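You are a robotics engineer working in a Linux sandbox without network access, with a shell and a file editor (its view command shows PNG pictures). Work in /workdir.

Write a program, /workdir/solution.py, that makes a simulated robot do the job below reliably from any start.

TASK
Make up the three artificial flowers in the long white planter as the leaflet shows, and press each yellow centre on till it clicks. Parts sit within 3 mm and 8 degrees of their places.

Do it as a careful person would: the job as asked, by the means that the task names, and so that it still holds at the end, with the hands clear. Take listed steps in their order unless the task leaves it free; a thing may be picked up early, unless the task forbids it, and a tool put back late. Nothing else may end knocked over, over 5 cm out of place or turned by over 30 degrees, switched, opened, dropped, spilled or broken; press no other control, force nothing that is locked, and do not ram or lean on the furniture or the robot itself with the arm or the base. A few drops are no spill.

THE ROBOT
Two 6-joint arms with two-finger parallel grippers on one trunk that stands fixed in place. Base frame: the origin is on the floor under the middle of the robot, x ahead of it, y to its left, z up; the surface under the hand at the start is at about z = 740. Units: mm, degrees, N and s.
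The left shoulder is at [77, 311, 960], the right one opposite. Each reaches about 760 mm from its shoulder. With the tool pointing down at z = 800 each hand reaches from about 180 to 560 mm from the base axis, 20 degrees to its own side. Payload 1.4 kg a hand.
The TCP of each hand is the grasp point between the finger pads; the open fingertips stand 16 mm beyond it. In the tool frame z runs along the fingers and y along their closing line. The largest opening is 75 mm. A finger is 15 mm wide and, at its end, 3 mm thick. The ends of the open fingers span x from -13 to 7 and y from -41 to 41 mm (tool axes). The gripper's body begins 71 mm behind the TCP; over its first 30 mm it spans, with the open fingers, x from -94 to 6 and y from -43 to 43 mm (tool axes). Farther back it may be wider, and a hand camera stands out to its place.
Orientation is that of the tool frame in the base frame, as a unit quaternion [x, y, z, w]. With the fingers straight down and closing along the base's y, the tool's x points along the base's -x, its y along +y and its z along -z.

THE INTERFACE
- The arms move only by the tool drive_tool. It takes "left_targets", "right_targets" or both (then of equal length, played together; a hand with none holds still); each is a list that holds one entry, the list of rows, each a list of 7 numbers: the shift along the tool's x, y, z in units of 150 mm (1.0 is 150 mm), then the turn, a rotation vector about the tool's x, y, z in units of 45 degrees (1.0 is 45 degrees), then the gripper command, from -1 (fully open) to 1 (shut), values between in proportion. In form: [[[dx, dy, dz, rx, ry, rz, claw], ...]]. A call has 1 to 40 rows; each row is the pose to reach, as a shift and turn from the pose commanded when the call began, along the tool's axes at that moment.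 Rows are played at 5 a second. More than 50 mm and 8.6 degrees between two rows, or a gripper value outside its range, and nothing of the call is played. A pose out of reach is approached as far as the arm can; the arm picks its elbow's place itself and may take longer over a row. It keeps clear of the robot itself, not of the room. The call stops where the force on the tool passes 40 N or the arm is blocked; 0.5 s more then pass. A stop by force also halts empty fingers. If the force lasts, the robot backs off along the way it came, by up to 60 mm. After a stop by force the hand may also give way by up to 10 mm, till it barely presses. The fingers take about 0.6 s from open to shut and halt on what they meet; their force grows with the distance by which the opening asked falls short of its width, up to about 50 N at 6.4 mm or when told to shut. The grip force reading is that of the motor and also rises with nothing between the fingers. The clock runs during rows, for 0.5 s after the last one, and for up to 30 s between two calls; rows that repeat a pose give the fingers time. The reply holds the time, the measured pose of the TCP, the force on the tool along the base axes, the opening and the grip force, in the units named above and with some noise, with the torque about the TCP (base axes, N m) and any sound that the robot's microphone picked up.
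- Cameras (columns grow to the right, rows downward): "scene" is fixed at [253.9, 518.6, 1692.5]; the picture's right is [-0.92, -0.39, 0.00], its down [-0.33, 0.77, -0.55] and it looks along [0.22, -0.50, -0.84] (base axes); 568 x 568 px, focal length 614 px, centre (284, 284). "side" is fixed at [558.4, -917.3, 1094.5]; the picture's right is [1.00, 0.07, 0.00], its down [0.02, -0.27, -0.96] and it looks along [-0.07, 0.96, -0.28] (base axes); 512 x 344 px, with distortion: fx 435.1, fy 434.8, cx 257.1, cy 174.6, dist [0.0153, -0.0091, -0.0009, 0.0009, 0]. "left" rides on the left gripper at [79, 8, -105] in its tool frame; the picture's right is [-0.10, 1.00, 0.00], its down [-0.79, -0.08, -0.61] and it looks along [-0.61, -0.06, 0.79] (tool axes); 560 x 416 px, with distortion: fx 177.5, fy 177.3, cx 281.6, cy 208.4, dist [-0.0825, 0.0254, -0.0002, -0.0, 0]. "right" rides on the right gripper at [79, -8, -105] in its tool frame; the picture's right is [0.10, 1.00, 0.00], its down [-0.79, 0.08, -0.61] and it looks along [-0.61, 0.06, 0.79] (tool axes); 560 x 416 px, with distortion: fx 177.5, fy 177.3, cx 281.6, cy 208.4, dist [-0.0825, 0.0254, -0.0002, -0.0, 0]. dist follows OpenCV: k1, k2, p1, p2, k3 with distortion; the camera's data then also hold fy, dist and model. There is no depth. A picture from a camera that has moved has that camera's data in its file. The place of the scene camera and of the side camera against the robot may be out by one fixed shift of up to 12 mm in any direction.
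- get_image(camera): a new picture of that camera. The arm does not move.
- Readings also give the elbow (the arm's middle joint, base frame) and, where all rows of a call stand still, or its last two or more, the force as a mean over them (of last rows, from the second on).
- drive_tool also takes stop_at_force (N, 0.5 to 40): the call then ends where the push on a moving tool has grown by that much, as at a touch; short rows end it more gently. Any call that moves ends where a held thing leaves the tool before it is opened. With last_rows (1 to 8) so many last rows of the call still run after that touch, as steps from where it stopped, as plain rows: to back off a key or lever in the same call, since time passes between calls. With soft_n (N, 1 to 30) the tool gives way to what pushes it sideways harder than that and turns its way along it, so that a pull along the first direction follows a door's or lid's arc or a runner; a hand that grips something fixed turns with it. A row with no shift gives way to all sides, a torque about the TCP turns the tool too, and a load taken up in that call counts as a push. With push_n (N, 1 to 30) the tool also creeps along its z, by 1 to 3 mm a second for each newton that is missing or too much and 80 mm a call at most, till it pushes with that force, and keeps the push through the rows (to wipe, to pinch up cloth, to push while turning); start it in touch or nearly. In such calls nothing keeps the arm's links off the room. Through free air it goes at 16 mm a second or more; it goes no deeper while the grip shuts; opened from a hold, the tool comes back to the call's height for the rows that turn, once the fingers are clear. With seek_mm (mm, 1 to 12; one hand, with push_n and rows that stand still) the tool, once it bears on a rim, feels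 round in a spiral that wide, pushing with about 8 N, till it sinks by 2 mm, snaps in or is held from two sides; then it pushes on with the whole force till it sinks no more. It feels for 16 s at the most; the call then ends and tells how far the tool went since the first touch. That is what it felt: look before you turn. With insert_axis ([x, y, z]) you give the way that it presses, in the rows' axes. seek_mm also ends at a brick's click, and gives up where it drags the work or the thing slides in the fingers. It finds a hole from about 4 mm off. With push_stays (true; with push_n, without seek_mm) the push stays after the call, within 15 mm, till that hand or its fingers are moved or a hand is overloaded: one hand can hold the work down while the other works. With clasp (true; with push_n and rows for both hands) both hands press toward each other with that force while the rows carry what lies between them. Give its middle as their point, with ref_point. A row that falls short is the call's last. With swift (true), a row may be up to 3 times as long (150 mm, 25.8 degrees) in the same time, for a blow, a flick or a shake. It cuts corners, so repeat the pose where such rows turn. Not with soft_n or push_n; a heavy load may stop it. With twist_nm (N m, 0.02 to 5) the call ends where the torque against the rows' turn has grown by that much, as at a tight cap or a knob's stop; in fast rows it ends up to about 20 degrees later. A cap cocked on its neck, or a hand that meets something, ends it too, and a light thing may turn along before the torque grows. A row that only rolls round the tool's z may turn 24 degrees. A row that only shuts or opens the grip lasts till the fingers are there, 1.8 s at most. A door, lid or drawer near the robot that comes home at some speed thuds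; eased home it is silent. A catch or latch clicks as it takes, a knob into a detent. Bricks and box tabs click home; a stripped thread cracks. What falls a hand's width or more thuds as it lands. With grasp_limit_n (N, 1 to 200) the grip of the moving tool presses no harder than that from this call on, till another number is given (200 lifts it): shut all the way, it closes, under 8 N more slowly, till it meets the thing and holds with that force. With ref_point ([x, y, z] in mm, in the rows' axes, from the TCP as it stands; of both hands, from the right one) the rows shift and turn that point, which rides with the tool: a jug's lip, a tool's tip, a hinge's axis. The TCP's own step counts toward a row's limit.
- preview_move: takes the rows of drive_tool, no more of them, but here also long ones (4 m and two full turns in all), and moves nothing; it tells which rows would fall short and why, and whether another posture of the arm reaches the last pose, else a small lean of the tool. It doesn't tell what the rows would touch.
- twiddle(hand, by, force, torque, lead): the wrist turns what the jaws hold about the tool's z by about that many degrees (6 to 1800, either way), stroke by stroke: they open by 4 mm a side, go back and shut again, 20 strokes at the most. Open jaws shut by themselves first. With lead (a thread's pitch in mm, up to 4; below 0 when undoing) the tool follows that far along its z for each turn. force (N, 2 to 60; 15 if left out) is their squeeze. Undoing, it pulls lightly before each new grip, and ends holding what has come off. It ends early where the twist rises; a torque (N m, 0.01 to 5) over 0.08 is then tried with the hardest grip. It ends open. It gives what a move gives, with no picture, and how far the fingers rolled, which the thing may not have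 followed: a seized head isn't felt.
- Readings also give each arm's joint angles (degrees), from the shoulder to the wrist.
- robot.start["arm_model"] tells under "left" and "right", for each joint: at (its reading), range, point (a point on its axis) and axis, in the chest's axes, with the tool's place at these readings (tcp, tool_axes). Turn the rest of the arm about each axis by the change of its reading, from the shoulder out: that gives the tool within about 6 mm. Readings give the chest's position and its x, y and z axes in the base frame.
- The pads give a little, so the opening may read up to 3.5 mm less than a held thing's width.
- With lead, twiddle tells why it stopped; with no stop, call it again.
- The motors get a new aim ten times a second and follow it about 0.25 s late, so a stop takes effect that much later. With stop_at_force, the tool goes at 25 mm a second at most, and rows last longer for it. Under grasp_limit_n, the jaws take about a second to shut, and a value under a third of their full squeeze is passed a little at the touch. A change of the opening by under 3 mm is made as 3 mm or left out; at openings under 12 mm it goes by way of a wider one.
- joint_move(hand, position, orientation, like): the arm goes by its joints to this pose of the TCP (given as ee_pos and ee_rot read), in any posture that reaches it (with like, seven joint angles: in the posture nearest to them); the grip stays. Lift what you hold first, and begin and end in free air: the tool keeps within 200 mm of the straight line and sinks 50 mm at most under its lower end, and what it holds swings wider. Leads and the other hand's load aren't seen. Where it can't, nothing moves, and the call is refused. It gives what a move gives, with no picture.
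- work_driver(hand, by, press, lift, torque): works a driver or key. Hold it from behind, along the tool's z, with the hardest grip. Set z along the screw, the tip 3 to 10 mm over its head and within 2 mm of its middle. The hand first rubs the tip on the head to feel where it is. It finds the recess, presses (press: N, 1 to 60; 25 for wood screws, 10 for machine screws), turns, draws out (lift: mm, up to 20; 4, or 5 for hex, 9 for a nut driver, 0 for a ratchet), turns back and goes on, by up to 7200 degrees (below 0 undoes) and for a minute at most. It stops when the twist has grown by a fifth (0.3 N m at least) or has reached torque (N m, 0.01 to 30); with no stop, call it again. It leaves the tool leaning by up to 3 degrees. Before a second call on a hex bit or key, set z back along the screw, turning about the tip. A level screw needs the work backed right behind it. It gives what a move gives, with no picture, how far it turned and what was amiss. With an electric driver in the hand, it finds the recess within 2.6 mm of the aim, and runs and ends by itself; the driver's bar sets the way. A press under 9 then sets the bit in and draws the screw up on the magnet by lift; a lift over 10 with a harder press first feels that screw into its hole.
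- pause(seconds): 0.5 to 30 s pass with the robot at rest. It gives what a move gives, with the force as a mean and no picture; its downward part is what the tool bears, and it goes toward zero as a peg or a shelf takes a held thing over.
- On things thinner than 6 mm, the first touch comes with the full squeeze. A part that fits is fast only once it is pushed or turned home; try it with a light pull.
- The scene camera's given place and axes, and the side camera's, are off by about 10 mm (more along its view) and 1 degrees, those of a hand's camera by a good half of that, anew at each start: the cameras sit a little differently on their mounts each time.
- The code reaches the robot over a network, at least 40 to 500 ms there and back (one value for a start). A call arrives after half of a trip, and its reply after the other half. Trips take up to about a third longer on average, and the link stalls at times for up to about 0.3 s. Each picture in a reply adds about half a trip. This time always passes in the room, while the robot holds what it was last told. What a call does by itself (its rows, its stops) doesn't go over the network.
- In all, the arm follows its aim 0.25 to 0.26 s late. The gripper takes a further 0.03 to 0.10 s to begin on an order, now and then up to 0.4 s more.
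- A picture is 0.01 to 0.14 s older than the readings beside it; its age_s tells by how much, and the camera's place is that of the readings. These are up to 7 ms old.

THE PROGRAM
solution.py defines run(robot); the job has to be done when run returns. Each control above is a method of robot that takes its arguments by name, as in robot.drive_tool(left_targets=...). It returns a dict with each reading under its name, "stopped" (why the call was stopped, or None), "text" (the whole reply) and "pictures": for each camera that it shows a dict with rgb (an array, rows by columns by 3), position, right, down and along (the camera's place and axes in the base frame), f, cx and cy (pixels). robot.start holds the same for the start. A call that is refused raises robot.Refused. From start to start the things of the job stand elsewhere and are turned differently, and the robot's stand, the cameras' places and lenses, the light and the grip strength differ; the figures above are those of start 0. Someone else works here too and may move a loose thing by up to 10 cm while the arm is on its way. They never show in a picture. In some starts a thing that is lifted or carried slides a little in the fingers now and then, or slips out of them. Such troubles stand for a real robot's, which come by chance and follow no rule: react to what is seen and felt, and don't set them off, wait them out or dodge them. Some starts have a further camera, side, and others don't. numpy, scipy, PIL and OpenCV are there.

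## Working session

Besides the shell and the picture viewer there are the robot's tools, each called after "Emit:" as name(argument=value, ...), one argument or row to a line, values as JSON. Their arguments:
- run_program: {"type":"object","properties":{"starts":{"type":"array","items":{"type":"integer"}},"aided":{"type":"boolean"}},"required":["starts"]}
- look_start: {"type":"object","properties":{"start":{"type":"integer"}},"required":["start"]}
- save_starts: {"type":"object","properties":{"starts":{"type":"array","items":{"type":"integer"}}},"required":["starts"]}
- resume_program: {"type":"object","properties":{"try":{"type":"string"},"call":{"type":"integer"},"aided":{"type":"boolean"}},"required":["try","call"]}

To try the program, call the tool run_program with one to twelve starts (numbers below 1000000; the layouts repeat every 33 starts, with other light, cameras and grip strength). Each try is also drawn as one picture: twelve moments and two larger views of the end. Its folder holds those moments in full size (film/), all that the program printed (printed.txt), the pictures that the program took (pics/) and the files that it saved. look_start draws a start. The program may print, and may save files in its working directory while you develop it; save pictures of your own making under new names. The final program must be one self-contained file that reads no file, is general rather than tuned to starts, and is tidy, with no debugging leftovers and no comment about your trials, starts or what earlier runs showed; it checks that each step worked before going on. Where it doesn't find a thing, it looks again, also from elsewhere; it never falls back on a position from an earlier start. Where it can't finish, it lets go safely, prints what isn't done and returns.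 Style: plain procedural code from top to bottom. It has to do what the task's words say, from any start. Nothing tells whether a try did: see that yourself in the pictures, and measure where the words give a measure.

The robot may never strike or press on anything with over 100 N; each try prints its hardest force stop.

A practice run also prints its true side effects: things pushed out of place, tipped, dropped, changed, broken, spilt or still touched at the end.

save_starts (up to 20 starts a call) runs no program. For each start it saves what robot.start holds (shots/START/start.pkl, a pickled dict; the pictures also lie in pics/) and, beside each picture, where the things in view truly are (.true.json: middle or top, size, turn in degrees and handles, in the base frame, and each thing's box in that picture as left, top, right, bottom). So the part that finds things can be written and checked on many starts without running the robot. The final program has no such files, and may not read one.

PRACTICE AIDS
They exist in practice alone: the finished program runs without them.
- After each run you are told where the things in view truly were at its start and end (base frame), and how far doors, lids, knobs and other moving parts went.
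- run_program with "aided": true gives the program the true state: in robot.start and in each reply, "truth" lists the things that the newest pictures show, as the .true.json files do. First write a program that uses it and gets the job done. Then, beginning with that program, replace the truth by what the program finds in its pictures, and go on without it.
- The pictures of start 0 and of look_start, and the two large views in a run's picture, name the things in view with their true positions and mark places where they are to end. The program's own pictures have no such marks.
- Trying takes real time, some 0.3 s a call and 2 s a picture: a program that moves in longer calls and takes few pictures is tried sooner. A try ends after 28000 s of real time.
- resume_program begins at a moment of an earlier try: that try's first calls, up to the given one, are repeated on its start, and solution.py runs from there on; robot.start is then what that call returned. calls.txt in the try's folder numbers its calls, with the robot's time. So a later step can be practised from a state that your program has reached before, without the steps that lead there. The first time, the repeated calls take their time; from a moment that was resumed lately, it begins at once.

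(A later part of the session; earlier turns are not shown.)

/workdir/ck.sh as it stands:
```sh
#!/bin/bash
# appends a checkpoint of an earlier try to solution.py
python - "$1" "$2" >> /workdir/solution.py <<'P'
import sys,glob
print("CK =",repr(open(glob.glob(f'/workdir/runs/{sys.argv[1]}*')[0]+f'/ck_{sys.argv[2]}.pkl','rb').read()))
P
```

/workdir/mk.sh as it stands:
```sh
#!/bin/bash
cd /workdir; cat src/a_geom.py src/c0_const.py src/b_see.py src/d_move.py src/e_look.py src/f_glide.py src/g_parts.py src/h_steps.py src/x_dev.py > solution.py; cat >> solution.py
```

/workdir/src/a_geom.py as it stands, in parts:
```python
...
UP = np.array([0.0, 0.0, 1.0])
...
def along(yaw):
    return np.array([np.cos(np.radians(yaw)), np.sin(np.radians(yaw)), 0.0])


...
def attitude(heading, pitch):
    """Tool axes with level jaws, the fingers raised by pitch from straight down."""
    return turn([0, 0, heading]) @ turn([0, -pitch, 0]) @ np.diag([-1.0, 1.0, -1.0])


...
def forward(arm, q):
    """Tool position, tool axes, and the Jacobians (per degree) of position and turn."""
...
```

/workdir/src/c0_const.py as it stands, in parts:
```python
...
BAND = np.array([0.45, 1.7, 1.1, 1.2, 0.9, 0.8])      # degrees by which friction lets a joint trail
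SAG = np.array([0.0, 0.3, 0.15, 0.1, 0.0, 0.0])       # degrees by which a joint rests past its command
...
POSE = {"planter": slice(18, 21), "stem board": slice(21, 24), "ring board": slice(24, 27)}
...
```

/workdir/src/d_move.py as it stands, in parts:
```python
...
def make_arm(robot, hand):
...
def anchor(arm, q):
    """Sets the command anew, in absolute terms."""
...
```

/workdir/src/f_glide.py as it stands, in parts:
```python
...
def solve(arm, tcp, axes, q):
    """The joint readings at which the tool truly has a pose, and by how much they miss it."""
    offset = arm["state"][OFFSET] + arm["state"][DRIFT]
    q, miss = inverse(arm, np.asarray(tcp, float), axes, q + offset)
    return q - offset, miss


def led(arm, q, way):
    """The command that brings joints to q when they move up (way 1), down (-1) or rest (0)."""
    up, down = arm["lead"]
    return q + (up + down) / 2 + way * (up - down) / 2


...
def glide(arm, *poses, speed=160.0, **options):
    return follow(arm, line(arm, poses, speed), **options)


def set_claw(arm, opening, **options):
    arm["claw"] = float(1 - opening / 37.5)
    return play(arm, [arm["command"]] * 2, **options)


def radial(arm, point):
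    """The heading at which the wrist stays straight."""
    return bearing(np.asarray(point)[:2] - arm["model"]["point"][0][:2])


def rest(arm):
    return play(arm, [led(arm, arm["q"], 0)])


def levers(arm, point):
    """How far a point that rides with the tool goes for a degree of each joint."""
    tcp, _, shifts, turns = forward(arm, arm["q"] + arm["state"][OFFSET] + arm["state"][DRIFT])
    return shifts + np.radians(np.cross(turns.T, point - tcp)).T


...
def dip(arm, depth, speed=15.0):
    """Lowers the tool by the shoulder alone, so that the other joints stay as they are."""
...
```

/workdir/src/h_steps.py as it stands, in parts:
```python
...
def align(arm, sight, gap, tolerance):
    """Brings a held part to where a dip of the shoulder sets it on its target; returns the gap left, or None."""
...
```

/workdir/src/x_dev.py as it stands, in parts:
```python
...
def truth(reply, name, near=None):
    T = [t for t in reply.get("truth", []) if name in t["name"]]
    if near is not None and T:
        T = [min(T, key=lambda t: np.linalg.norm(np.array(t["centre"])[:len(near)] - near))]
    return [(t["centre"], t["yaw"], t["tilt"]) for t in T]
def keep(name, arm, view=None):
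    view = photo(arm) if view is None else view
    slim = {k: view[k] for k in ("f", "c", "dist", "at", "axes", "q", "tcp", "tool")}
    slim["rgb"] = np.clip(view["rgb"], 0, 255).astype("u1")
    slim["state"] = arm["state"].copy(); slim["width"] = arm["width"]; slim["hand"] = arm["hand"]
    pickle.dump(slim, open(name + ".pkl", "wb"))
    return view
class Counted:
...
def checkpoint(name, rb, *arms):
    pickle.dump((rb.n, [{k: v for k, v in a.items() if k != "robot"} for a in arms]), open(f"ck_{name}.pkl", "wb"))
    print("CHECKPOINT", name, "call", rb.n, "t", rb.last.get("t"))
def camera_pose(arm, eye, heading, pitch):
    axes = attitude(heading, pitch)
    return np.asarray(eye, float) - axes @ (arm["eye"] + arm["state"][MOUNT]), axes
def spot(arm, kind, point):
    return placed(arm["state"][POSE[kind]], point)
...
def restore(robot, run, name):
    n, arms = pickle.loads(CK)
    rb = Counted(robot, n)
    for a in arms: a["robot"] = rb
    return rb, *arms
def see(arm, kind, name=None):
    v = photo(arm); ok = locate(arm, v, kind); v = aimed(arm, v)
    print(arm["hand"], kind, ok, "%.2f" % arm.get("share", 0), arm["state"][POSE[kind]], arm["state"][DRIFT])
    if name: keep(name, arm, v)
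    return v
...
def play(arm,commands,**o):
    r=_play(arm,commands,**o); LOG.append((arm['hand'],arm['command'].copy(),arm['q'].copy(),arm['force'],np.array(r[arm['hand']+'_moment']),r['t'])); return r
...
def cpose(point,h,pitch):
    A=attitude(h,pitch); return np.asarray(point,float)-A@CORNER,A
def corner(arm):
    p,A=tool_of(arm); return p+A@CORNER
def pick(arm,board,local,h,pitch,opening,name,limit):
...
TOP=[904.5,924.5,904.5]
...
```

View /workdir/start0/pics/000_scene.png

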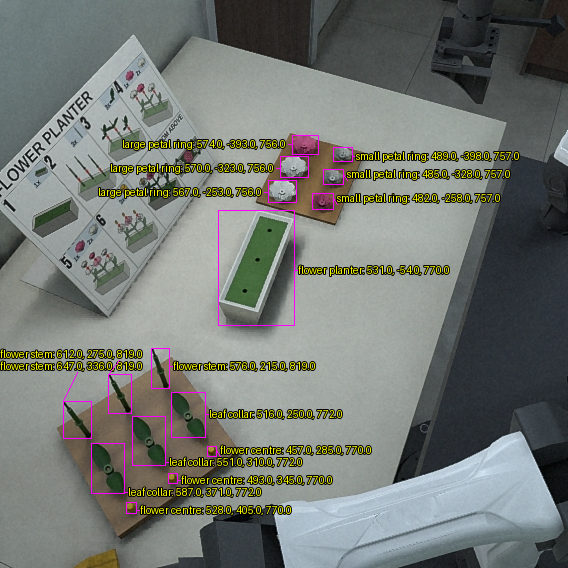

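View /workdir/tmp/leaf.png

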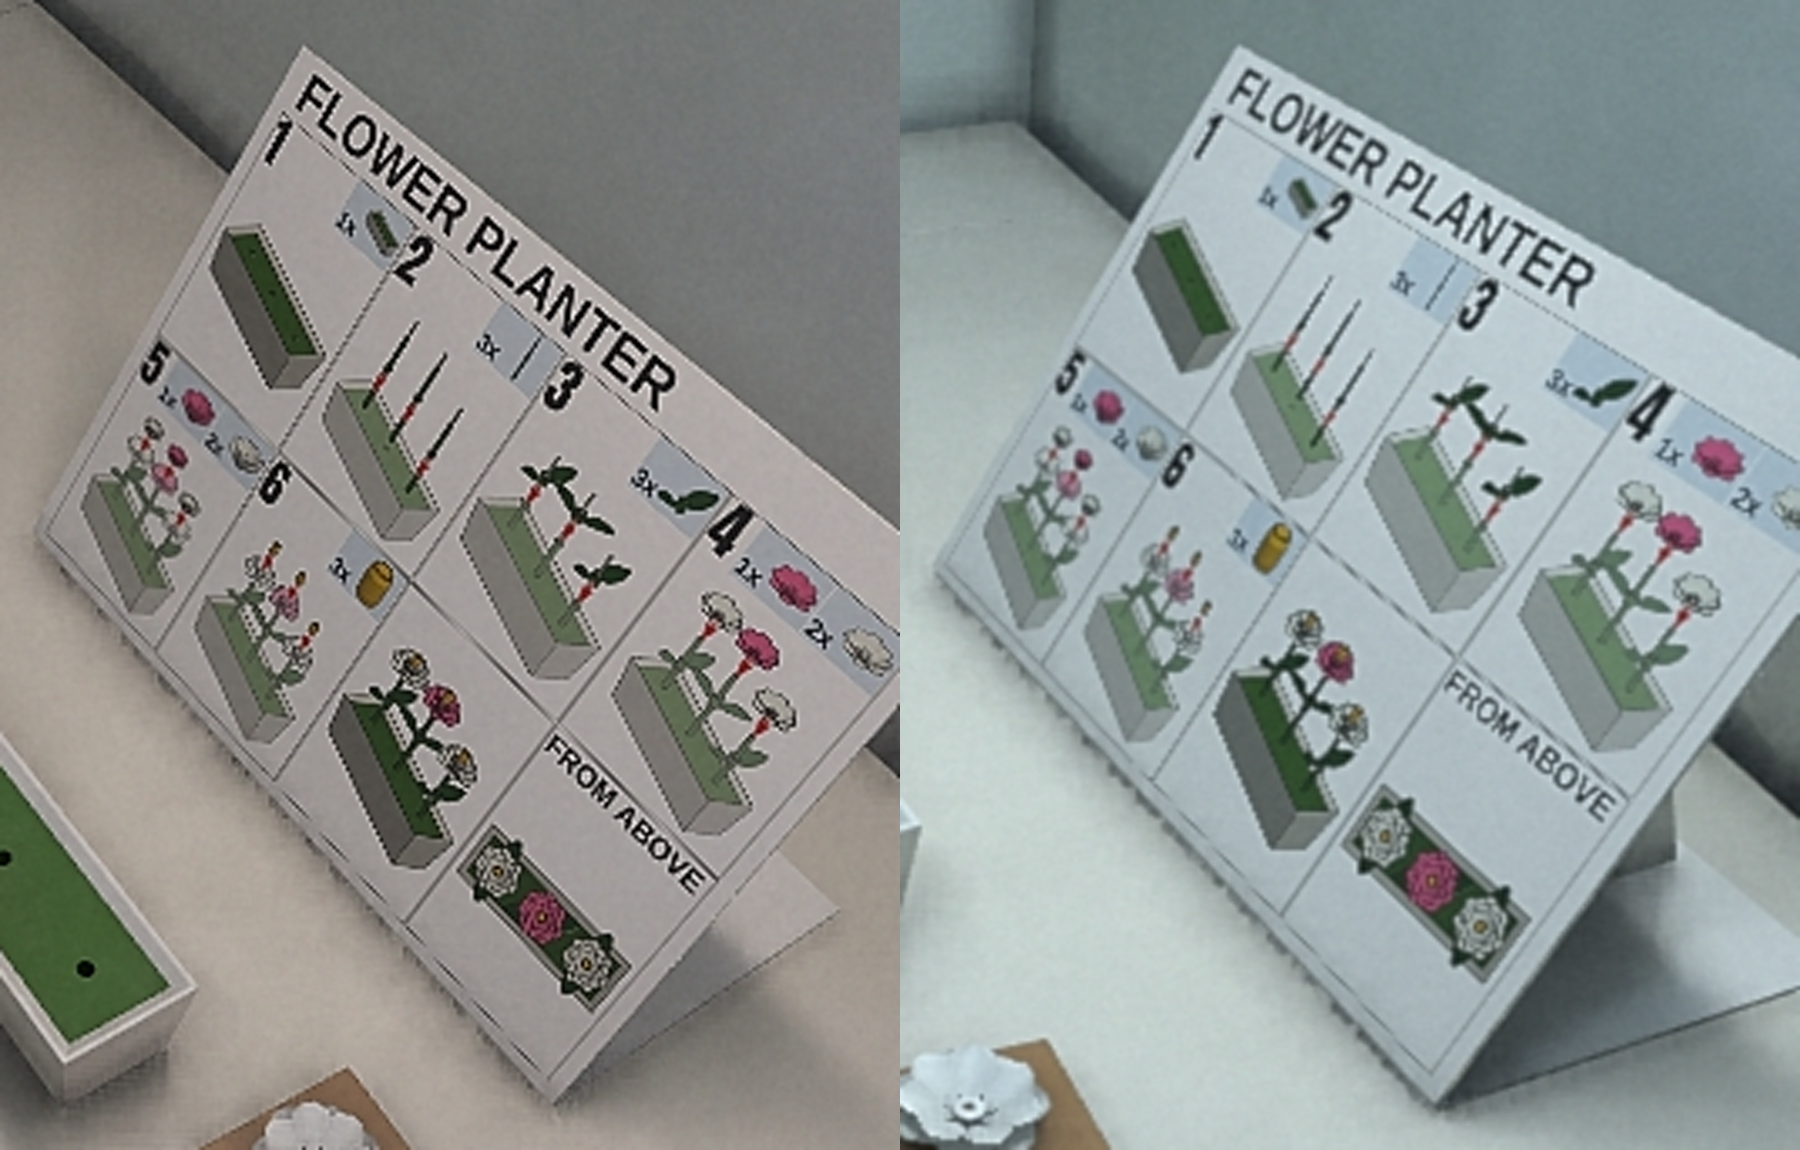

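```bash
cd /workdir && cat tmp/lib.py tmp/zv.py tmp/kv.py tmp/kz.py tmp/fz.py tmp/lay.py; sed -n '/^def run(/,$p' solution.py; ls runs; ls runs/019_start31 | head -200 | tr '\n' ' '
```

```text
import sys,pickle,time
for f in('a_geom','c0_const','b_see','d_move','e_look','f_glide','g_parts','h_steps'): exec(open(f'/workdir/src/{f}.py').read())
from view import grid
np.set_printoptions(linewidth=200,suppress=True,precision=2)
class Fake:
    def __init__(s,start): s.start=start
    def get_image(s,camera): return {'pictures':{camera:s.pic}}
from lib import *
import glob
def loadv(run,n):
    v=pickle.load(open(glob.glob(f"/workdir/runs/{run}"+("" if run.endswith("/") else "*"))[0]+f'/{n}.pkl','rb')); v['rgb']=v['rgb'].astype('f4'); v['soft']=cv2.GaussianBlur(v['rgb'],(0,0),.8); balance(v,np.ones(3)); return v
def front(v,c,half=(20,20),res=.125,gain=1.0,img=None):
    d=c-v['at']; e=unit(np.cross(d,UP)); u=unit(np.cross(e,d))
    x,y=np.meshgrid(np.arange(-half[0],half[0],res),np.arange(half[1],-half[1],-res)); px=project(v,c+x[...,None]*e+y[...,None]*u).astype('f4')
    return np.clip(cv2.remap(v['rgb'] if img is None else img,px[...,0],px[...,1],cv2.INTER_CUBIC)[...,::-1]*gain,0,255).astype('u1').copy()
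import sys,glob,cv2,pickle; from view import grid
run=glob.glob(f'/workdir/runs/{sys.argv[1]}*')[0]; ims=[]
for n in sys.argv[3:]:
    im=pickle.load(open(f'{run}/{n}.pkl','rb'))['rgb'][::-1,::-1,::-1].copy(); cv2.putText(im,n,(5,15),0,.5,(0,255,255),1); ims.append(im)
grid(ims,int(sys.argv[2]))
import sys,glob,cv2,pickle,numpy as np; from view import grid
# python kz.py cols x0,y0,x1,y1,zoom RUN:name...
x0,y0,x1,y1,z=map(float,sys.argv[2].split(',')); ims=[]
for a in sys.argv[3:]:
    if ':' in a: r,a=a.split(':'); run=glob.glob(f'/workdir/runs/{r}*')[0]
    im=pickle.load(open(f'{run}/{a}.pkl','rb'))['rgb'][::-1,::-1,::-1][int(y0):int(y1),int(x0):int(x1)]
    im=cv2.resize((255*(im/255.)**.75).astype('u1'),None,fx=z,fy=z,interpolation=cv2.INTER_CUBIC); cv2.putText(im,a,(5,15),0,.5,(0,255,255),1); ims.append(im)
grid(ims,int(sys.argv[1]))
from zv import *
import sys
# python fz.py cols half res RUN:name[@ownname]...  zoom on the worker's fingertip corner
CORNER=np.array([6.,0,16]); ims=[]; half=float(sys.argv[2]); res=float(sys.argv[3])
for a in sys.argv[4:]:
    if ':' in a: run,a=a.split(':')
    n,_,o=a.partition('@'); v=loadv(run,n); w=loadv(run,o) if o else v
    if o: v=carried(v,v['state'][18:21],w['state'][18:21])
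    im=front(v,w['tcp']+w['tool']@CORNER-[0,0,half*.25],(half,half),res); im=(255*(im/255.)**.7).astype('u1'); cv2.putText(im,n,(5,15),0,.5,(0,255,255),1); ims.append(im)
grid(ims,int(sys.argv[1]))
from zv import *
import json
def layout(s):
    T={}
    for f in glob.glob(f'/workdir/shots/{s}/pics/*.true.json'):
        for t in json.load(open(f))['things']: T[(t['name'],tuple(t['centre']))]=t
    T=list(T.values()); g=lambda n:[t for t in T if n in t['name']]
    p=g('planter')[0]; c=g('collar'); r=g('large petal')
    cy=c[0]['yaw']; cm=np.mean([t['centre'] for t in c],0)+10*along(cy)
    ry=r[0]['yaw']-90; rm=np.mean([t['centre'] for t in r],0)-42.5*along(ry)
    return {'planter':np.r_[p['centre'][:2],p['yaw']],'stem board':np.r_[cm[:2],cy],'ring board':np.r_[rm[:2],ry]}
LAY=[layout(s) for s in range(33)]
ST=[pickle.load(open(f'/workdir/shots/{s}/start.pkl','rb')) for s in range(33)]
ARMS=[{h:make_arm(Fake({k:v for k,v in st.items()}),h) for h in('left','right')} for st in ST]
del ST
CORNER=np.array([6.,0,16])
def feas(arm,point,h,pitch):
    A=attitude(h,pitch); q,m=inverse(arm,point-A@CORNER,A,[radial(arm,point),40,90,10,90,0.]); return q,m
def run(robot):
    import sys; sys.stdout=open('out.txt','w',buffering=1); np.set_printoptions(precision=1)
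    rb=Counted(robot); L,R=make_arm(rb,'left'),make_arm(rb,'right')
    prepare(R); prepare(L); glide(L,cpose([450,150,950],-30,50)); see(L,'planter')
    for name,x,y,op,k in(('large',42.5,70,66,0),('small',-42.5,-70,54,2)):
        tag=R['tag']=name[0].upper(); hp=R['state'][POSE['ring board']][2]; pitch=50
        c=pick(R,'ring board',[x,y,756],hp,pitch,op,name,15); local=[70*(1-k),0,912]; p=spot(R,'planter',local); h=radial(R,p)
        glide(R,cpose(np.r_[c[:2],900],hp,pitch),cpose(p-60*along(h)+[0,0,60],h,pitch)); see(R,'planter'); p=spot(R,'planter',local)
        yaw=L['state'][POSE['planter']][2]; t=spot(L,'planter',local); L['claw']=.9
        glide(L,camera_pose(L,t-175*along(yaw+32)+[0,0,5],yaw+70,72)); keep(tag+'_bg',L)
        glide(R,cpose(p+[0,0,20],h,pitch),cpose(p+[0,0,8],h,pitch),speed=70); keep(tag+'_a',R); keep(tag+'_w0',L); print(truth(rb.last,name,corner(R)),corner(R))
        glide(L,camera_pose(L,t-175*along(yaw+32)+[0,0,-35],yaw+75,85)); keep(tag+'_w1',L)
        glide(L,camera_pose(L,t-165*along(yaw+32)+[0,0,-70],yaw+80,90)); keep(tag+'_w2',L)
        glide(L,cpose([450,150,950],-30,50))
        glide(R,cpose(np.r_[c[:2],900],hp,pitch),cpose(c+[0,0,10],hp,pitch)); set_claw(R,op); glide(R,cpose(c+[0,0,100],hp,pitch))
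003_start0
004_start0
005_start0
006_start0
007_start0
007_start1
008_start0
008_start14
008_start2
008_start31
008_start8
009_start0
009_start14
010_start0
011_start0
012_start0
013_start0
014_start0
015_start0
015_start14
015_start2
015_start31
016_start0
016_start14
016_start31
017_start0
017_start14
017_start2
017_start31
018_start0
018_start14
019_start31
020_start1
020_start20
020_start28
020_start3
020_start5
020_start8
C0_a.pkl C0_d18.pkl C0_d20.pkl C0_d30.pkl C0_e18.pkl C0_e20.pkl C0_e30.pkl C0_p0.pkl C0_p1.pkl C0_p2.pkl C0_w.pkl C0_x.pkl C0_y.pkl C1_a.pkl C1_d18.pkl C1_d20.pkl C1_d30.pkl C1_e18.pkl C1_e20.pkl C1_e30.pkl C1_p0.pkl C1_p1.pkl C1_p2.pkl C1_w.pkl C1_x.pkl C1_y.pkl C2_a.pkl C2_d18.pkl C2_d20.pkl C2_d30.pkl C2_e18.pkl C2_e20.pkl C2_e30.pkl C2_p0.pkl C2_p1.pkl C2_p2.pkl C2_w.pkl C2_x.pkl C2_y.pkl L0_a.pkl L0_d10.pkl L0_d12.pkl L0_e10.pkl L0_e12.pkl L0_p0.pkl L0_p1.pkl L0_p2.pkl L0_w.pkl L0_x.pkl L0_y.pkl L1_a.pkl L1_d10.pkl L1_d12.pkl L1_e10.pkl L1_e12.pkl L1_p0.pkl L1_p1.pkl L1_p2.pkl L1_w.pkl L1_x.pkl L1_y.pkl L2_a.pkl L2_d10.pkl L2_d12.pkl L2_e10.pkl L2_e12.pkl L2_p0.pkl L2_p1.pkl L2_p2.pkl L2_w.pkl L2_x.pkl L2_y.pkl LOG.pkl S0_a.pkl S0_d12.pkl S0_d5.pkl S0_e12.pkl S0_e5.pkl S0_p0.pkl S0_p1.pkl S0_p2.pkl S0_w.pkl S0_x.pkl S0_y.pkl S1_a.pkl S1_d12.pkl S1_d5.pkl S1_e12.pkl S1_e5.pkl S1_p0.pkl S1_p1.pkl S1_p2.pkl S1_w.pkl S1_x.pkl S1_y.pkl S2_a.pkl S2_d12.pkl S2_d5.pkl S2_e12.pkl S2_e5.pkl S2_p0.pkl S2_p1.pkl S2_p2.pkl S2_w.pkl S2_x.pkl S2_y.pkl Y0_a.pkl Y0_d11.pkl Y0_d12.pkl Y0_d13.pkl Y0_e11.pkl Y0_e12.pkl Y0_e13.pkl Y0_p0.pkl Y0_p1.pkl Y0_p2.pkl Y0_w.pkl Y0_x.pkl Y0_y.pkl Y1_a.pkl Y1_d11.pkl Y1_d12.pkl Y1_d13.pkl Y1_e11.pkl Y1_e12.pkl Y1_e13.pkl Y1_p0.pkl Y1_p1.pkl Y1_p2.pkl Y1_w.pkl Y1_x.pkl Y1_y.pkl Y2_a.pkl Y2_d11.pkl Y2_d12.pkl Y2_d13.pkl Y2_e11.pkl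 Y2_e12.pkl Y2_e13.pkl Y2_p0.pkl Y2_p1.pkl Y2_p2.pkl Y2_w.pkl Y2_x.pkl Y2_y.pkl calls.txt ck_c.pkl ck_r.pkl film film.png out.txt pics printed.txt solution.py 
```

```bash
cd /workdir && sed -n '/^def run(/,/^CK/p' runs/019_start31/solution.py | cut -c1-260 | head -40; grep -n "CHECKPOINT" runs/019_start31/out.txt; tail -62 runs/019_start31/out.txt | cut -c1-230
```

```text
def run(robot):
    import sys; sys.stdout=open('out.txt','w',buffering=1); np.set_printoptions(precision=1)
    rb,L,R=restore(robot,0,0)
    py=lambda a:a['state'][POSE['planter']][2]
    for k,leaf,off,pitch in((0,90,-20,55),(1,35,0,50),(2,90,0,45)):
        L['tag']=f'C{k}'; print('=====',L['tag']); hp=L['state'][POSE['stem board']][2]+off
        c=pick(L,'stem board',[-10,70*(k-1),768],hp,pitch,30,'collar',15)
        thread(L,R,k,'collar',c,hp,py(L)+leaf+off,pitch,6,10,(20,18,30),30)
    checkpoint('c',rb,L,R)
    glide(R,cpose([420,-300,960],0,45))
    for name,x,ys,op,half in(('large',42.5,(70,-70,0),66,8.5),('small',-42.5,(-70,70,0),54,9.5)):
        for k,y in zip((2,1,0),ys):
            R['tag']=f'{name[0].upper()}{k}'; print('=====',R['tag']); hp=R['state'][POSE['ring board']][2]
            c=pick(R,'ring board',[x,y,753],hp,45,op,name,10)
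            thread(R,L,k,name,c,hp,radial(R,spot(R,'planter',[70*(1-k),0,0])),45,5,half,(12,10) if name=='large' else (12,5),op)
    checkpoint('r',rb,L,R)
    glide(R,cpose([420,-300,960],0,45))
    for k in range(3):
        L['tag']=f'Y{k}'; print('=====',L['tag']); hp=L['state'][POSE['stem board']][2]
        c=pick(L,'stem board',[-78,70*(k-1),770],hp,55,30,'centre',200)
        thread(L,R,k,'centre',c,hp,radial(L,spot(L,'planter',[70*(1-k),0,0])),55,8,8.5,(12,11,13),30)
    dump()
CK = b'\x80\x04\x95\x19@\x00\x00\x00\x00\x00\x00Kd]\x94(}\x94(\x8c\x04hand\x94\x8c\x04left\x94\x8c\x05model\x94}\x94(\x8c\x02at\x94]\x94(G\xc0A\x15\xc2\x8f\\(\xf6G@\x15\xe1G\xae\x14z\xe1G\x00\x00\x00\x00\x00\x00\x00\x00G@X\xdb\x85\x1e\xb8Q\xecG@R\xcf\\(\xf5\xc
68:CHECKPOINT c call 239 t 295.0
195:CHECKPOINT r call 509 t 607.3
right planter True 0.91 [ 556.8  -42.4 -109.7] [ 0.1 -0.1 -0.   0.   0.4 -0.4]
MISS 7.772458313698565 [ 617.8  -60.1 1018.9]
MISS 17.344504903494112 [ 617.8  -60.1 1018.9]
MISS 22.96316220049414 [ 617.8  -60.1 1018.9]
MISS 26.44903580643573 [ 617.8  -60.1 1018.9]
MISS 27.737543341561906 [ 617.8  -60.1 1018.9]
    ([536.0, -106.0, 917.0], 113.0, 1) ([531.0, -106.0, 829.0], 63.0, 0) [ 529.9 -109.8  915.5] miss [-4.7  0.1] h 3.0 lean [0. 0.]
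    ([532.0, -107.0, 925.0], 113.0, 2) ([531.0, -106.0, 829.0], 63.0, 0) [ 525.6 -109.4  922.7] miss [-0.1  1.4] h 11.0 lean [0. 0.]
    ([532.0, -106.0, 925.0], 113.0, 2) ([531.0, -106.0, 829.0], 63.0, 0) [ 524.9 -108.1  922.7] miss [-0.1  0.4] h 11.0 lean [0. 0.]
gap 11.0
dip 12 [ -1.9  -0.5 -21.5] [([530.0, -107.0, 903.0], 113.0, 4)] [([530.0, -106.0, 829.0], 63.0, 0)] [([555.0, -40.0, 770.0], -110.0, 0)] [3.7 0.5 1. ] st axes: [[1.0, 0.0, 0.0], [0.0, 1.0, 0.0], [0.0, 0.0, 1.0]]
dip 5 [ 1.4  0.8 -0.5] [([532.0, -106.0, 903.0], 113.0, 3)] [([531.0, -106.0, 829.0], 63.0, 0)] [([555.0, -40.0, 770.0], -110.0, 0)] [-2.3 -0.7  0.6] st axes: [[1.0, 0.0, 0.0], [0.0, 1.0, 0.0], [0.0, 0.0, 1.0]]
end [([530.0, -106.0, 897.0], 115.0, 0)] [([530.0, -105.0, 829.0], 63.0, 0)] [([555.0, -40.0, 770.0], -110.0, 0)]
CHECKPOINT r call 509 t 607.3
===== Y0
left stem board True 0.87 [591.6 318.7   6.9] [-0.   0.1  0.1 -0.1  0.   0. ]
at [-0.3 -0.6 -0. ]
  before [([500.0, 240.0, 770.0], 97.0, 0)]
  lifted 10.9 [([503.0, 239.0, 799.0], 97.0, 1)] [ 3.3 -0.9 28.5]
left planter True 0.86 [ 580.7  -49.6 -110.7] [-0.1 -0.  -0.  -0.   0.1 -0.1]
    ([535.0, -109.0, 926.0], 51.0, 1) ([530.0, -105.0, 829.0], 63.0, 0) [ 557.1 -115.7  931.2] miss [-4.4  3.5] h 13.0 lean [0. 0.]
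    ([529.0, -104.0, 919.0], 51.0, 2) ([530.0, -105.0, 829.0], 63.0, 0) [ 551.8 -110.6  924.2] miss [ 1.3 -1.3] h 6.0 lean [0. 0.]
    ([531.0, -105.0, 921.0], 51.0, 2) ([530.0, -105.0, 829.0], 63.0, 0) [ 553.8 -111.8  926.4] miss [-0.6 -0.3] h 8.0 lean [0. 0.]
    ([530.0, -106.0, 921.0], 51.0, 2) ([530.0, -105.0, 829.0], 63.0, 0) [ 553.2 -112.3  926.4] miss [0.4 0.7] h 8.0 lean [0. 0.]
    ([531.0, -105.0, 921.0], 51.0, 2) ([530.0, -105.0, 829.0], 63.0, 0) [ 553.8 -111.8  926.6] miss [-0.6 -0.3] h 8.0 lean [0. 0.]
    ([531.0, -106.0, 921.0], 51.0, 2) ([530.0, -105.0, 829.0], 63.0, 0) [ 553.3 -112.3  926.7] miss [-0.6  0.7] h 8.0 lean [0. 0.]
    ([530.0, -105.0, 921.0], 51.0, 2) ([530.0, -105.0, 829.0], 63.0, 0) [ 552.9 -112.1  926.5] miss [ 0.4 -0.3] h 8.0 lean [0. 0.]
gap 8.0
dip 12 [ -0.4   0.9 -14.1] [([530.0, -105.0, 907.0], 51.0, 3)] [([530.0, -105.0, 829.0], 63.0, 0)] [([555.0, -40.0, 770.0], -110.0, 0)] [-1.3  0.5  0. ] st axes: [[1.0, 0.0, 0.0], [0.0, 1.0, 0.0], [0.0, 0.0, 1.0]]
dip 11 [ 0.2  0.  -0.2] [([530.0, -105.0, 907.0], 51.0, 3)] [([530.0, -105.0, 829.0], 63.0, 0)] [([555.0, -40.0, 770.0], -110.0, 0)] [-0.9  0.6  0.3] st axes: [[1.0, 0.0, 0.0], [0.0, 1.0, 0.0], [0.0, 0.0, 1.0]]
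dip 13 [ 0.3 -0.5 -0.2] [([530.0, -105.0, 907.0], 51.0, 3)] [([530.0, -105.0, 829.0], 63.0, 0)] [([555.0, -40.0, 770.0], -110.0, 0)] [-4.4  3.7  0.2] st axes: [[1.0, 0.0, 0.0], [0.0, 1.0, 0.0], [0.0, 0.0, 1.0]]
end [([530.0, -105.0, 907.0], 50.0, 0)] [([530.0, -105.0, 829.0], 63.0, 0)] [([555.0, -40.0, 770.0], -110.0, 0)]
===== Y1
left stem board True 0.92 [591.4 319.    6.6] [-0.   0.1  0.1 -0.1 -0.   0.1]
at [-1.3 -0.5 -0.7]
  before [([492.0, 310.0, 770.0], 97.0, 0)]
  lifted 10.9 [([493.0, 309.0, 798.0], 97.0, 2)] [ 0.5  0.  27.2]
left planter True 0.80 [ 580.4  -48.8 -110.7] [ 0.   0.1 -0.  -0.3  0.1 -0.1]
    ([558.0, -45.0, 947.0], 56.0, 2) ([552.0, -42.0, 850.0], 67.0, 3) [580.3 -49.9 949.8] miss [-5.7  2.8] h 13.0 lean [0. 0.]
    ([554.0, -42.0, 934.0], 56.0, 2) ([553.0, -42.0, 850.0], 67.0, 2) [575.9 -48.1 936.9] miss [-1.  0.] h 0.0 lean [0. 0.]
    ([553.0, -41.0, 937.0], 56.0, 2) ([553.0, -42.0, 850.0], 67.0, 2) [574.7 -47.8 939.5] miss [ 0.1 -1.1] h 3.0 lean [0. 0.]
    ([552.0, -42.0, 937.0], 56.0, 2) ([553.0, -42.0, 850.0], 67.0, 2) [574.8 -48.  939.9] miss [ 1.1 -0.1] h 3.0 lean [0. 0.]
    ([554.0, -42.0, 939.0], 56.0, 2) ([553.0, -42.0, 850.0], 67.0, 2) [575.8 -48.9 941.8] miss [-0.8 -0.1] h 5.0 lean [0. 0.]
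    ([553.0, -42.0, 939.0], 56.0, 2) ([553.0, -42.0, 850.0], 67.0, 2) [575.2 -49.  941.7] miss [ 0.2 -0.1] h 5.0 lean [0. 0.]
gap 5.0
dip 12 [ 1.  -0.8 -5.6] [([554.0, -43.0, 934.0], 56.0, 2)] [([554.0, -43.0, 849.0], 67.0, 2)] [([555.0, -40.0, 770.0], -110.0, 0)] [-5.5  3.8 -0.4] st axes: [[1.0, 0.0, 0.0], [0.0, 1.0, 0.0], [0.0, 0.0, 1.0]]
dip 11 [ 0.4 -0.3 -0. ] [([555.0, -43.0, 934.0], 56.0, 2)] [([554.0, -43.0, 849.0], 67.0, 2)] [([555.0, -40.0, 770.0], -110.0, 0)] [-1.8  1.9  0.5] st axes: [[1.0, 0.0, 0.0], [0.0, 1.0, 0.0], [0.0, 0.0, 1.0]]
dip 13 [ 1.3 -0.3 -0.2] [([556.0, -44.0, 933.0], 56.0, 2)] [([554.0, -43.0, 849.0], 67.0, 3)] [([555.0, -40.0, 770.0], -110.0, 0)] [-2.8  1.7  0.9] st axes: [[1.0, 0.0, 0.0], [0.0, 1.0, 0.0], [0.0, 0.0, 1.0]]
end [([559.0, -33.0, 927.0], 50.0, 60)] [([555.0, -40.0, 849.0], 67.0, 0)] [([555.0, -40.0, 770.0], -110.0, 0)]
===== Y2
left stem board True 0.99 [591.7 319.4   6.3] [ 0.   0.   0.   0.1 -0.2  0.3]
at [-1.2  0.3 -1.2]
  before [([483.0, 379.0, 770.0], 97.0, 0)]
  lifted 10.5 [([489.0, 381.0, 801.0], 97.0, 1)] [ 5.3  0.9 31.4]
left planter True 0.91 [ 580.6  -45.2 -111.2] [ 0.1  0.2 -0.  -0.3  0.2 -0.3]
    ([581.0, 24.0, 927.0], 63.0, 0) ([578.0, 25.0, 829.0], 60.0, 0) [606.2  19.3 928.4] miss [-2.2  0.6] h 14.0 lean [0. 0.]
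    ([579.0, 25.0, 925.0], 63.0, 1) ([578.0, 25.0, 829.0], 60.0, 0) [604.2  19.2 926.6] miss [-0.3 -0.4] h 12.0 lean [0. 0.]
gap 12.0
dip 12 [ 4.5 -2.2 -4.8] [([584.0, 22.0, 921.0], 63.0, 0)] [([580.0, 25.0, 829.0], 59.0, 1)] [([555.0, -40.0, 770.0], -110.0, 0)] [-2.3  1.   0.8] st axes: [[1.0, 0.0, 0.0], [0.0, 1.0, 0.0], [0.0, 0.0, 1.0]]
dip 11 [-1.5  0.7 -7.2] [([582.0, 23.0, 914.0], 63.0, 1)] [([578.0, 25.0, 830.0], 59.0, 1)] [([555.0, -40.0, 770.0], -110.0, 0)] [-0.8 -0.2  0.1] st axes: [[1.0, 0.0, 0.0], [0.0, 1.0, 0.0], [0.0, 0.0, 1.0]]
dip 13 [-0.  -0.7 -0.8] [([583.0, 23.0, 913.0], 63.0, 1)] [([579.0, 25.0, 829.0], 59.0, 1)] [([555.0, -40.0, 770.0], -110.0, 0)] [-1.8 -0.3  0.5] st axes: [[1.0, 0.0, 0.0], [0.0, 1.0, 0.0], [0.0, 0.0, 1.0]]
end [([590.0, 21.0, 896.0], 54.0, 51)] [([578.0, 24.0, 830.0], 59.0, 1)] [([555.0, -40.0, 770.0], -110.0, 0)]
```

```bash
cd /workdir/tmp && python kv.py 019_start31 3 Y0_a Y0_w Y0_y Y2_a Y2_w Y2_y
```

```text
(no output)
```

View /workdir/tmp/v.png

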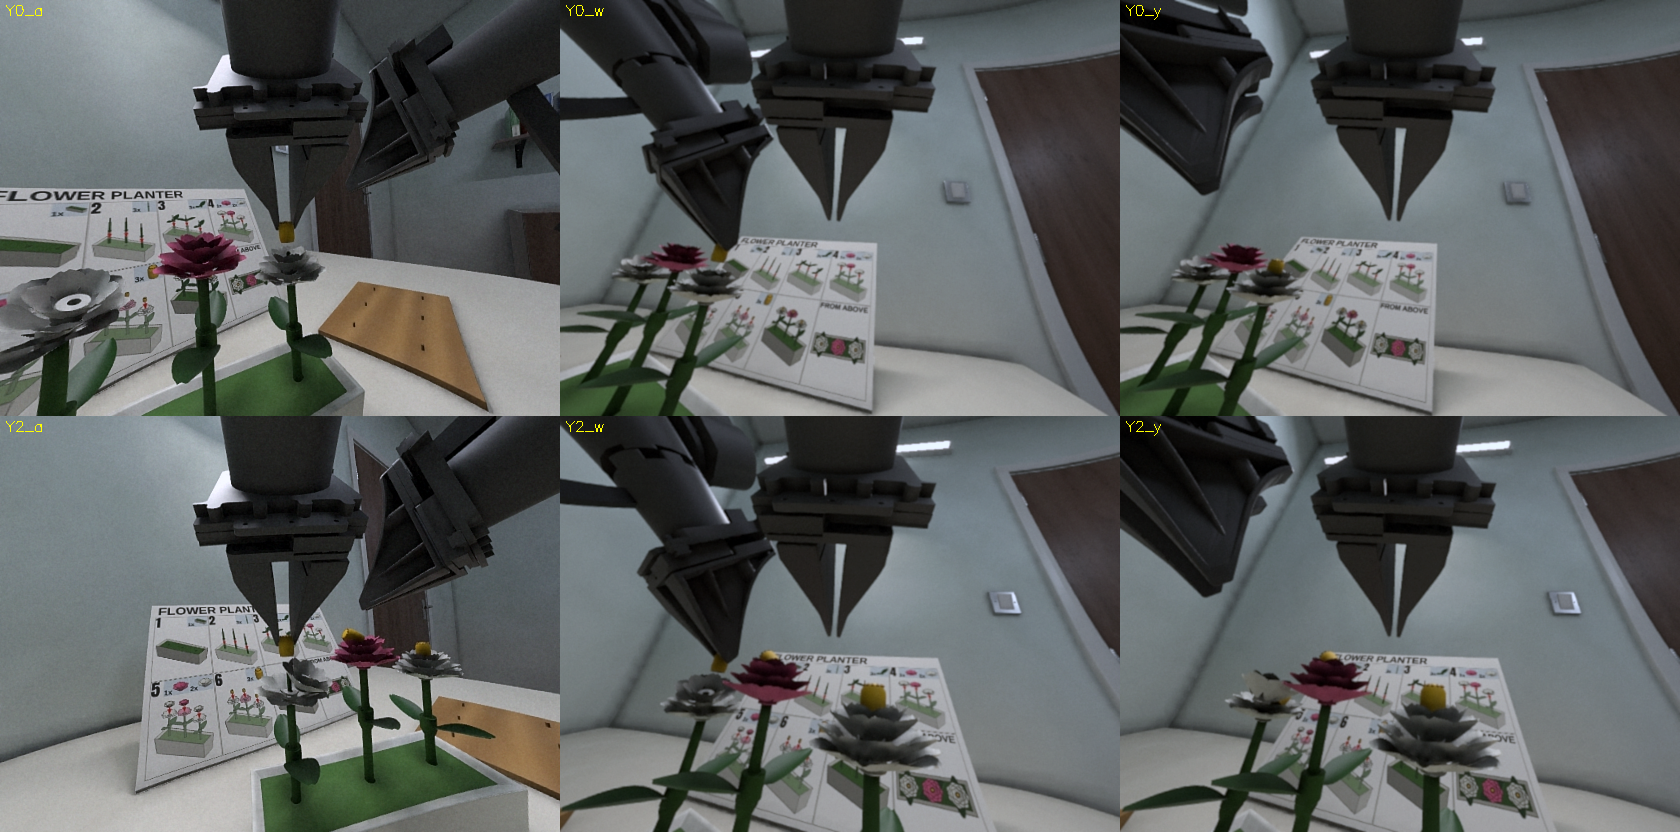

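```bash
cd /workdir && ./mk.sh <<'E'
def run(robot):
    import sys; sys.stdout=open('out.txt','w',buffering=1); np.set_printoptions(precision=2)
    rb,L,R=restore(robot,0,0)
    L['lead']=np.array([BAND-SAG,-BAND-SAG])
    glide(R,cpose([420,-300,960],0,45))
    def torque(arm,r):
        _,_,jp,jr=forward(arm,arm['q'])
        return np.degrees(jp).T@np.array(r[arm['hand']+'_ft_force'])/1000+jr.T@np.array(r[arm['hand']+'_moment'])
    glide(L,cpose([520,100,960],-30,55)); K=np.zeros(6)
    for j in range(6):
        out=[]
        for s in (1,-1):
            play(L,[led(L,L['q'],s*.8*np.eye(6)[j])]*2); r=play(L,[L['command']]*6); out.append((L['command']-L['q'],torque(L,r)))
        K[j]=-(out[0][1]-out[1][1])[j]/(out[0][0]-out[1][0])[j]
        print(j,out[0][0]-out[1][0],out[0][1]-out[1][1],'Nm/rad',np.degrees(K[j])); rest(L)
    K=np.clip(K,np.radians(5),np.radians(200)); print(rb.last['text'])
    k=0; L['tag']=f'Y{k}'; hp=L['state'][POSE['stem board']][2]
    c=pick(L,'stem board',[-78,70*(k-1),770],hp,55,30,'centre',200)
    h=radial(L,spot(L,'planter',[70,0,0])); W,H,name,pitch,below,half=L,R,'centre',55,8,8.5
    local=[70*(1-k),0,TOP[k]]; p=spot(W,'planter',local)
    glide(W,cpose(np.r_[c[:2],900],hp,pitch),cpose(p-60*along(h)+[0,0,60],h,pitch)); see(W,'planter'); p=spot(W,'planter',local)
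    yaw=H['state'][POSE['planter']][2]; t=spot(H,'planter',local); H['claw']=.9
    glide(H,camera_pose(H,t-190*along(yaw+142)+[0,0,45],yaw+115,70))
    glide(W,cpose(p+[0,0,below+24],h,pitch),cpose(p+[0,0,below+14],h,pitch),speed=70)
    def sight():
        keep('w',H); keep('a',W); q=corner(W)
        P=truth(rb.last,name,q)[0]; S=truth(rb.last,'stem',np.r_[q[:2],840])[0]; print('   ',P,S,q,end=' ')
        d=np.array(S[0])+[0,0,75.5]-np.array(P[0])+[0,0,half]; q=q-[0,0,below]
        return q,UP,q+d
    gap=align(W,sight,9,.6); print('gap',gap)
    dip(W,gap+10); keep('seat',H); q=corner(W); print(truth(rb.last,name,q)); checkpoint('y',rb,L,R)
    for F in (4,8,12,16,20,24,28,32):
        _,_,jp,jr=forward(W,W['q']); d=-levers(W,corner(W))[2]*np.degrees(1)/1000*F/K
        goal=led(W,W['q'],0)+d
        r=play(W,list(np.linspace(W['command'],goal,3)[1:])+[goal]*3); keep(f'F{F}',H)
        print(F,d,'F',W['force'],'moved',corner(W)-q,truth(rb.last,name,q),truth(rb.last,'stem',np.r_[q[:2],840]),truth(rb.last,'planter'),{k:v for k,v in r.items() if 'sound' in k or 'hear' in k},r['stopped'])
        print('     ',r['text'][:300].replace('\n',' | '), list(r) if F==4 else '')
    play(W,list(np.linspace(W['command'],led(W,W['q'],0),4)[1:])); print(corner(W)-q,truth(rb.last,name,q))
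    set_claw(W,30); q=corner(W); glide(W,cpose(q+[0,0,15]-20*along(h),h,pitch),cpose(q+[0,0,50]-70*along(h),h,pitch),speed=90)
    keep('x',W); keep('y',H); print('end',truth(rb.last,name,q),truth(rb.last,'stem',np.r_[q[:2],840]),truth(rb.last,'planter'))
E
./ck.sh 019_start31 r
```

```text
(no output)
```

Emit:
resume_program(
  try="019_start31",
  call=509,
  aided=true,
)

```text
start 31: the program crashed; ended at 695 s after 88 calls; force stops 0; side effects: fl heart2 is still touched; picture: runs/021_start31/film.png
truly, at the start (base frame, mm): flower planter middle [555.0, -40.0, 770.0], turned -110.0 degrees; flower stem middle [620.0, 396.0, 819.0], turned 97.0 degrees; leaf collar middle [551.0, 387.0, 772.0], turned 7.0 degrees; large petal ring middle [562.0, -325.0, 756.0], turned 96.0 degrees; small petal ring middle [485.0, -404.0, 757.0], turned 96.0 degrees; flower stem middle [629.0, 326.0, 819.0], turned 97.0 degrees; leaf collar middle [559.0, 318.0, 772.0], turned 7.0 degrees; large petal ring middle [569.0, -394.0, 756.0], turned 96.0 degrees; small petal ring middle [470.0, -265.0, 757.0], turned 96.0 degrees; flower stem middle [637.0, 257.0, 819.0], turned 97.0 degrees; leaf collar middle [568.0, 248.0, 772.0], turned 7.0 degrees; large petal ring middle [554.0, -255.0, 756.0], turned 96.0 degrees; small petal ring middle [477.0, -335.0, 757.0], turned 96.0 degrees; flower centre middle [483.0, 379.0, 770.0], turned 97.0 degrees; flower centre middle [492.0, 310.0, 770.0], turned 97.0 degrees; flower centre middle [500.0, 240.0, 770.0], turned 97.0 degrees
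truly, at the end (base frame, mm): flower planter middle [555.0, -40.0, 770.0], turned -110.0 degrees; flower stem middle [578.0, 25.0, 829.0], turned 60.0 degrees; leaf collar middle [579.0, 25.0, 839.0], turned -20.0 degrees; large petal ring middle [530.0, -105.0, 887.0], turned 118.0 degrees; small petal ring middle [566.0, 18.0, 900.0], turned 119.0 degrees; flower stem middle [552.0, -42.0, 850.0], turned 67.0 degrees; leaf collar middle [552.0, -42.0, 859.0], turned -32.0 degrees; large petal ring middle [549.0, -43.0, 907.0], turned 145.0 degrees; small petal ring middle [549.0, -43.0, 917.0], turned 118.0 degrees; flower stem middle [530.0, -105.0, 829.0], turned 63.0 degrees; leaf collar middle [530.0, -105.0, 839.0], turned -18.0 degrees; large petal ring middle [577.0, 25.0, 888.0], turned 123.0 degrees; small petal ring middle [530.0, -106.0, 897.0], turned 115.0 degrees; flower centre middle [483.0, 379.0, 770.0], turned 97.0 degrees; flower centre middle [492.0, 310.0, 770.0], turned 97.0 degrees; flower centre middle [531.0, -106.0, 924.0], turned 51.0 degrees
Traceback (most recent call last):
  File "solution.py", line 854, in run
    dip(W,gap+10); keep('seat',H); q=corner(W); print(truth(rb.last,name,q)); checkpoint('y',rb,L,R)
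          ~~~^~~
TypeError: unsupported operand type(s) for +: 'NoneType' and 'int'
```

```bash
cd /workdir && cat runs/021*/out.txt | cut -c1-420
```

```text
0 [ 0.26  0.14 -0.73  0.19 -0.09 -0.15] [ 0.13  0.17  1.45  0.99 -0.12  0.11] Nm/rad -28.30467156567493
1 [-0.06  2.36  0.1  -0.17 -0.29 -0.09] [ 0.76 -1.5   0.4   0.73 -0.28  0.09] Nm/rad 36.39644945506129
2 [-0.01  0.03  1.38  0.02  0.13 -0.06] [-0.32 -2.04 -4.17 -2.33  0.08 -0.03] Nm/rad 173.2661361667921
3 [-0.07  0.07 -0.17  1.9  -0.09 -0.15] [-0.17  0.8   1.03  0.37  0.07 -0.04] Nm/rad -11.221499127885137
4 [-0.05  0.09 -0.25  0.37  1.08 -0.14] [-0.31 -0.58 -0.39 -0.08 -0.02 -0.02] Nm/rad 0.8663190983337972
5 [ 0.06 -0.    0.01 -0.06  0.22  1.12] [-0.41 -0.32 -0.4  -0.2   0.19 -0.19] Nm/rad 9.724222122626346
t: 651.7
left_ee_pos: [489.7, 114.6, 953.6]
left_ee_rot: [0.228, 0.877, -0.116, 0.407]
left_ft_force: [-0.4, -0.7, -1.1]
left_moment: [-0.03, -0.01, 0.01]
left_width: 4.3
left_grip_force: 0.3
left_joint angles: [21.3, 11.6, 0.0, 109.9, 8.8, 82.9, -4.6]
left_elbow: [128.0, 274.1, 1218.9]
right_ee_pos: [415.3, -297.6, 977.9]
right_ee_rot: [0.025, 0.917, 0.001, 0.398]
right_ft_force: [-1.4, 0.1, 0.6]
right_moment: [0.04, 0.09, -0.01]
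right_width: 54.2
right_grip_force: 0.0
right_joint angles: [0.6, -12.8, 0.0, 126.5, 19.5, 91.4, 3.1]
right_elbow: [20.9, -300.0, 1217.0]
left joints allow a turn about the tool's z of: [110.0, -120.0]
chest position: [-0.1, -0.0, 960.0]
chest axes: [[1.0, 0.0, 0.0], [0.0, 1.0, 0.0], [0.0, 0.0, 1.0]]
left stem board True 0.88 [592.06 318.5    6.89] [-0.05  0.1   0.11 -0.12  0.03  0.05]
at [-0.5  -0.53 -1.02]
  before [([500.0, 240.0, 770.0], 97.0, 0)]
  lifted 10.9 [([504.0, 238.0, 801.0], 97.0, 4)] [ 3.52 -0.94 30.57]
left planter True 0.83 [ 580.26  -49.52 -110.62] [-0.09 -0.03 -0.02 -0.01  0.07 -0.14]
    ([536.0, -107.0, 927.0], 52.0, 4) ([530.0, -105.0, 829.0], 63.0, 0) [ 557.66 -114.09  931.15] miss [-5.37  1.47] h 14.0 lean [0. 0.]
    ([529.0, -104.0, 921.0], 51.0, 4) ([530.0, -105.0, 829.0], 63.0, 0) [ 550.86 -111.51  924.96] miss [ 1.43 -1.36] h 8.0 lean [0. 0.]
    ([531.0, -106.0, 923.0], 51.0, 3) ([530.0, -105.0, 829.0], 63.0, 0) [ 553.   -112.72  926.95] miss [-0.49  0.58] h 10.0 lean [0. 0.]
    ([531.0, -106.0, 923.0], 51.0, 3) ([530.0, -105.0, 829.0], 63.0, 0) [ 553.1  -112.41  927.05] miss [-0.49  0.58] h 10.0 lean [0. 0.]
    ([530.0, -106.0, 923.0], 51.0, 3) ([530.0, -105.0, 829.0], 63.0, 0) [ 552.48 -112.22  926.66] miss [0.51 0.58] h 10.0 lean [0. 0.]
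    ([531.0, -105.0, 923.0], 51.0, 3) ([530.0, -105.0, 829.0], 63.0, 0) [ 553.53 -111.65  926.78] miss [-0.49 -0.42] h 10.0 lean [0. 0.]
    ([531.0, -106.0, 923.0], 51.0, 3) ([530.0, -105.0, 829.0], 63.0, 0) [ 553.62 -111.77  926.89] miss [-0.49  0.58] h 10.0 lean [0. 0.]
    ([530.0, -105.0, 923.0], 51.0, 3) ([530.0, -105.0, 829.0], 63.0, 0) [ 553.33 -111.15  926.43] miss [ 0.51 -0.43] h 10.0 lean [0. 0.]
    ([530.0, -105.0, 923.0], 51.0, 3) ([530.0, -105.0, 829.0], 63.0, 0) [ 553.51 -111.17  926.75] miss [ 0.51 -0.42] h 10.0 lean [0. 0.]
    ([531.0, -106.0, 924.0], 51.0, 3) ([530.0, -105.0, 829.0], 63.0, 0) [ 554.24 -111.56  927.44] miss [-0.45  0.54] h 11.0 lean [0. 0.]
    ([531.0, -106.0, 923.0], 51.0, 3) ([530.0, -105.0, 829.0], 63.0, 0) [ 554.03 -111.16  927.21] miss [-0.5   0.58] h 10.0 lean [0. 0.]
    ([530.0, -105.0, 922.0], 51.0, 3) ([530.0, -105.0, 829.0], 63.0, 0) [ 553.33 -110.32  926.13] miss [ 0.47 -0.39] h 9.0 lean [0. 0.]
    ([530.0, -105.0, 923.0], 51.0, 3) ([530.0, -105.0, 829.0], 63.0, 0) [ 553.42 -110.44  926.48] miss [ 0.51 -0.43] h 10.0 lean [0. 0.]
    ([531.0, -106.0, 924.0], 51.0, 3) ([530.0, -105.0, 829.0], 63.0, 0) [ 554.95 -111.64  928.09] miss [-0.46  0.55] h 11.0 lean [0. 0.]
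gap None
```

```bash
cd /workdir && ./mk.sh <<'E'
def run(robot):
    import sys; sys.stdout=open('out.txt','w',buffering=1); np.set_printoptions(precision=2)
    rb=Counted(robot); L=make_arm(rb,'left'); anchor(L,solve(L,[340,300,990],attitude(0,10),L['q'])[0]); L['claw']=1
    def torque(arm,r):
        _,_,jp,jr=forward(arm,arm['q'])
        return np.degrees(jp).T@np.array(r[arm['hand']+'_ft_force'])/1000+jr.T@np.array(r[arm['hand']+'_moment'])
    K=np.radians([80,80,80,25,25,25]); D=[]
    glide(L,cpose([440,80,860],-30,50)); glide(L,cpose([440,80,765],-30,50)); dip(L,35,25); q=corner(L); print(q)
    for F in ([0,0,6],[0,0,12],[0,0,18],[0,0,24],[0,0,30],[0,0,20],[5,5,20],[-5,-5,20],[5,-5,20],[-5,5,20],[0,0,10],[0,0,3]):
        d=-np.array(F)@levers(L,corner(L))*np.degrees(1)/1000/K
        goal=led(L,L['q'],0)+d
        r=play(L,list(np.linspace(L['command'],goal,3)[1:])+[goal]*5)
        e=L['command']-led(L,L['q'],0); t=torque(L,r)
        print(F,'F',L['force'],r['left_moment'],'moved',corner(L)-q,'e',e,'tau',t,'K',np.degrees(-t/e),r['stopped'])
        if r['stopped']: break
    anchor(L,solve(L,*cpose([440,80,860],-30,50),L['q'])[0])
E
```

```text
(no output)
```

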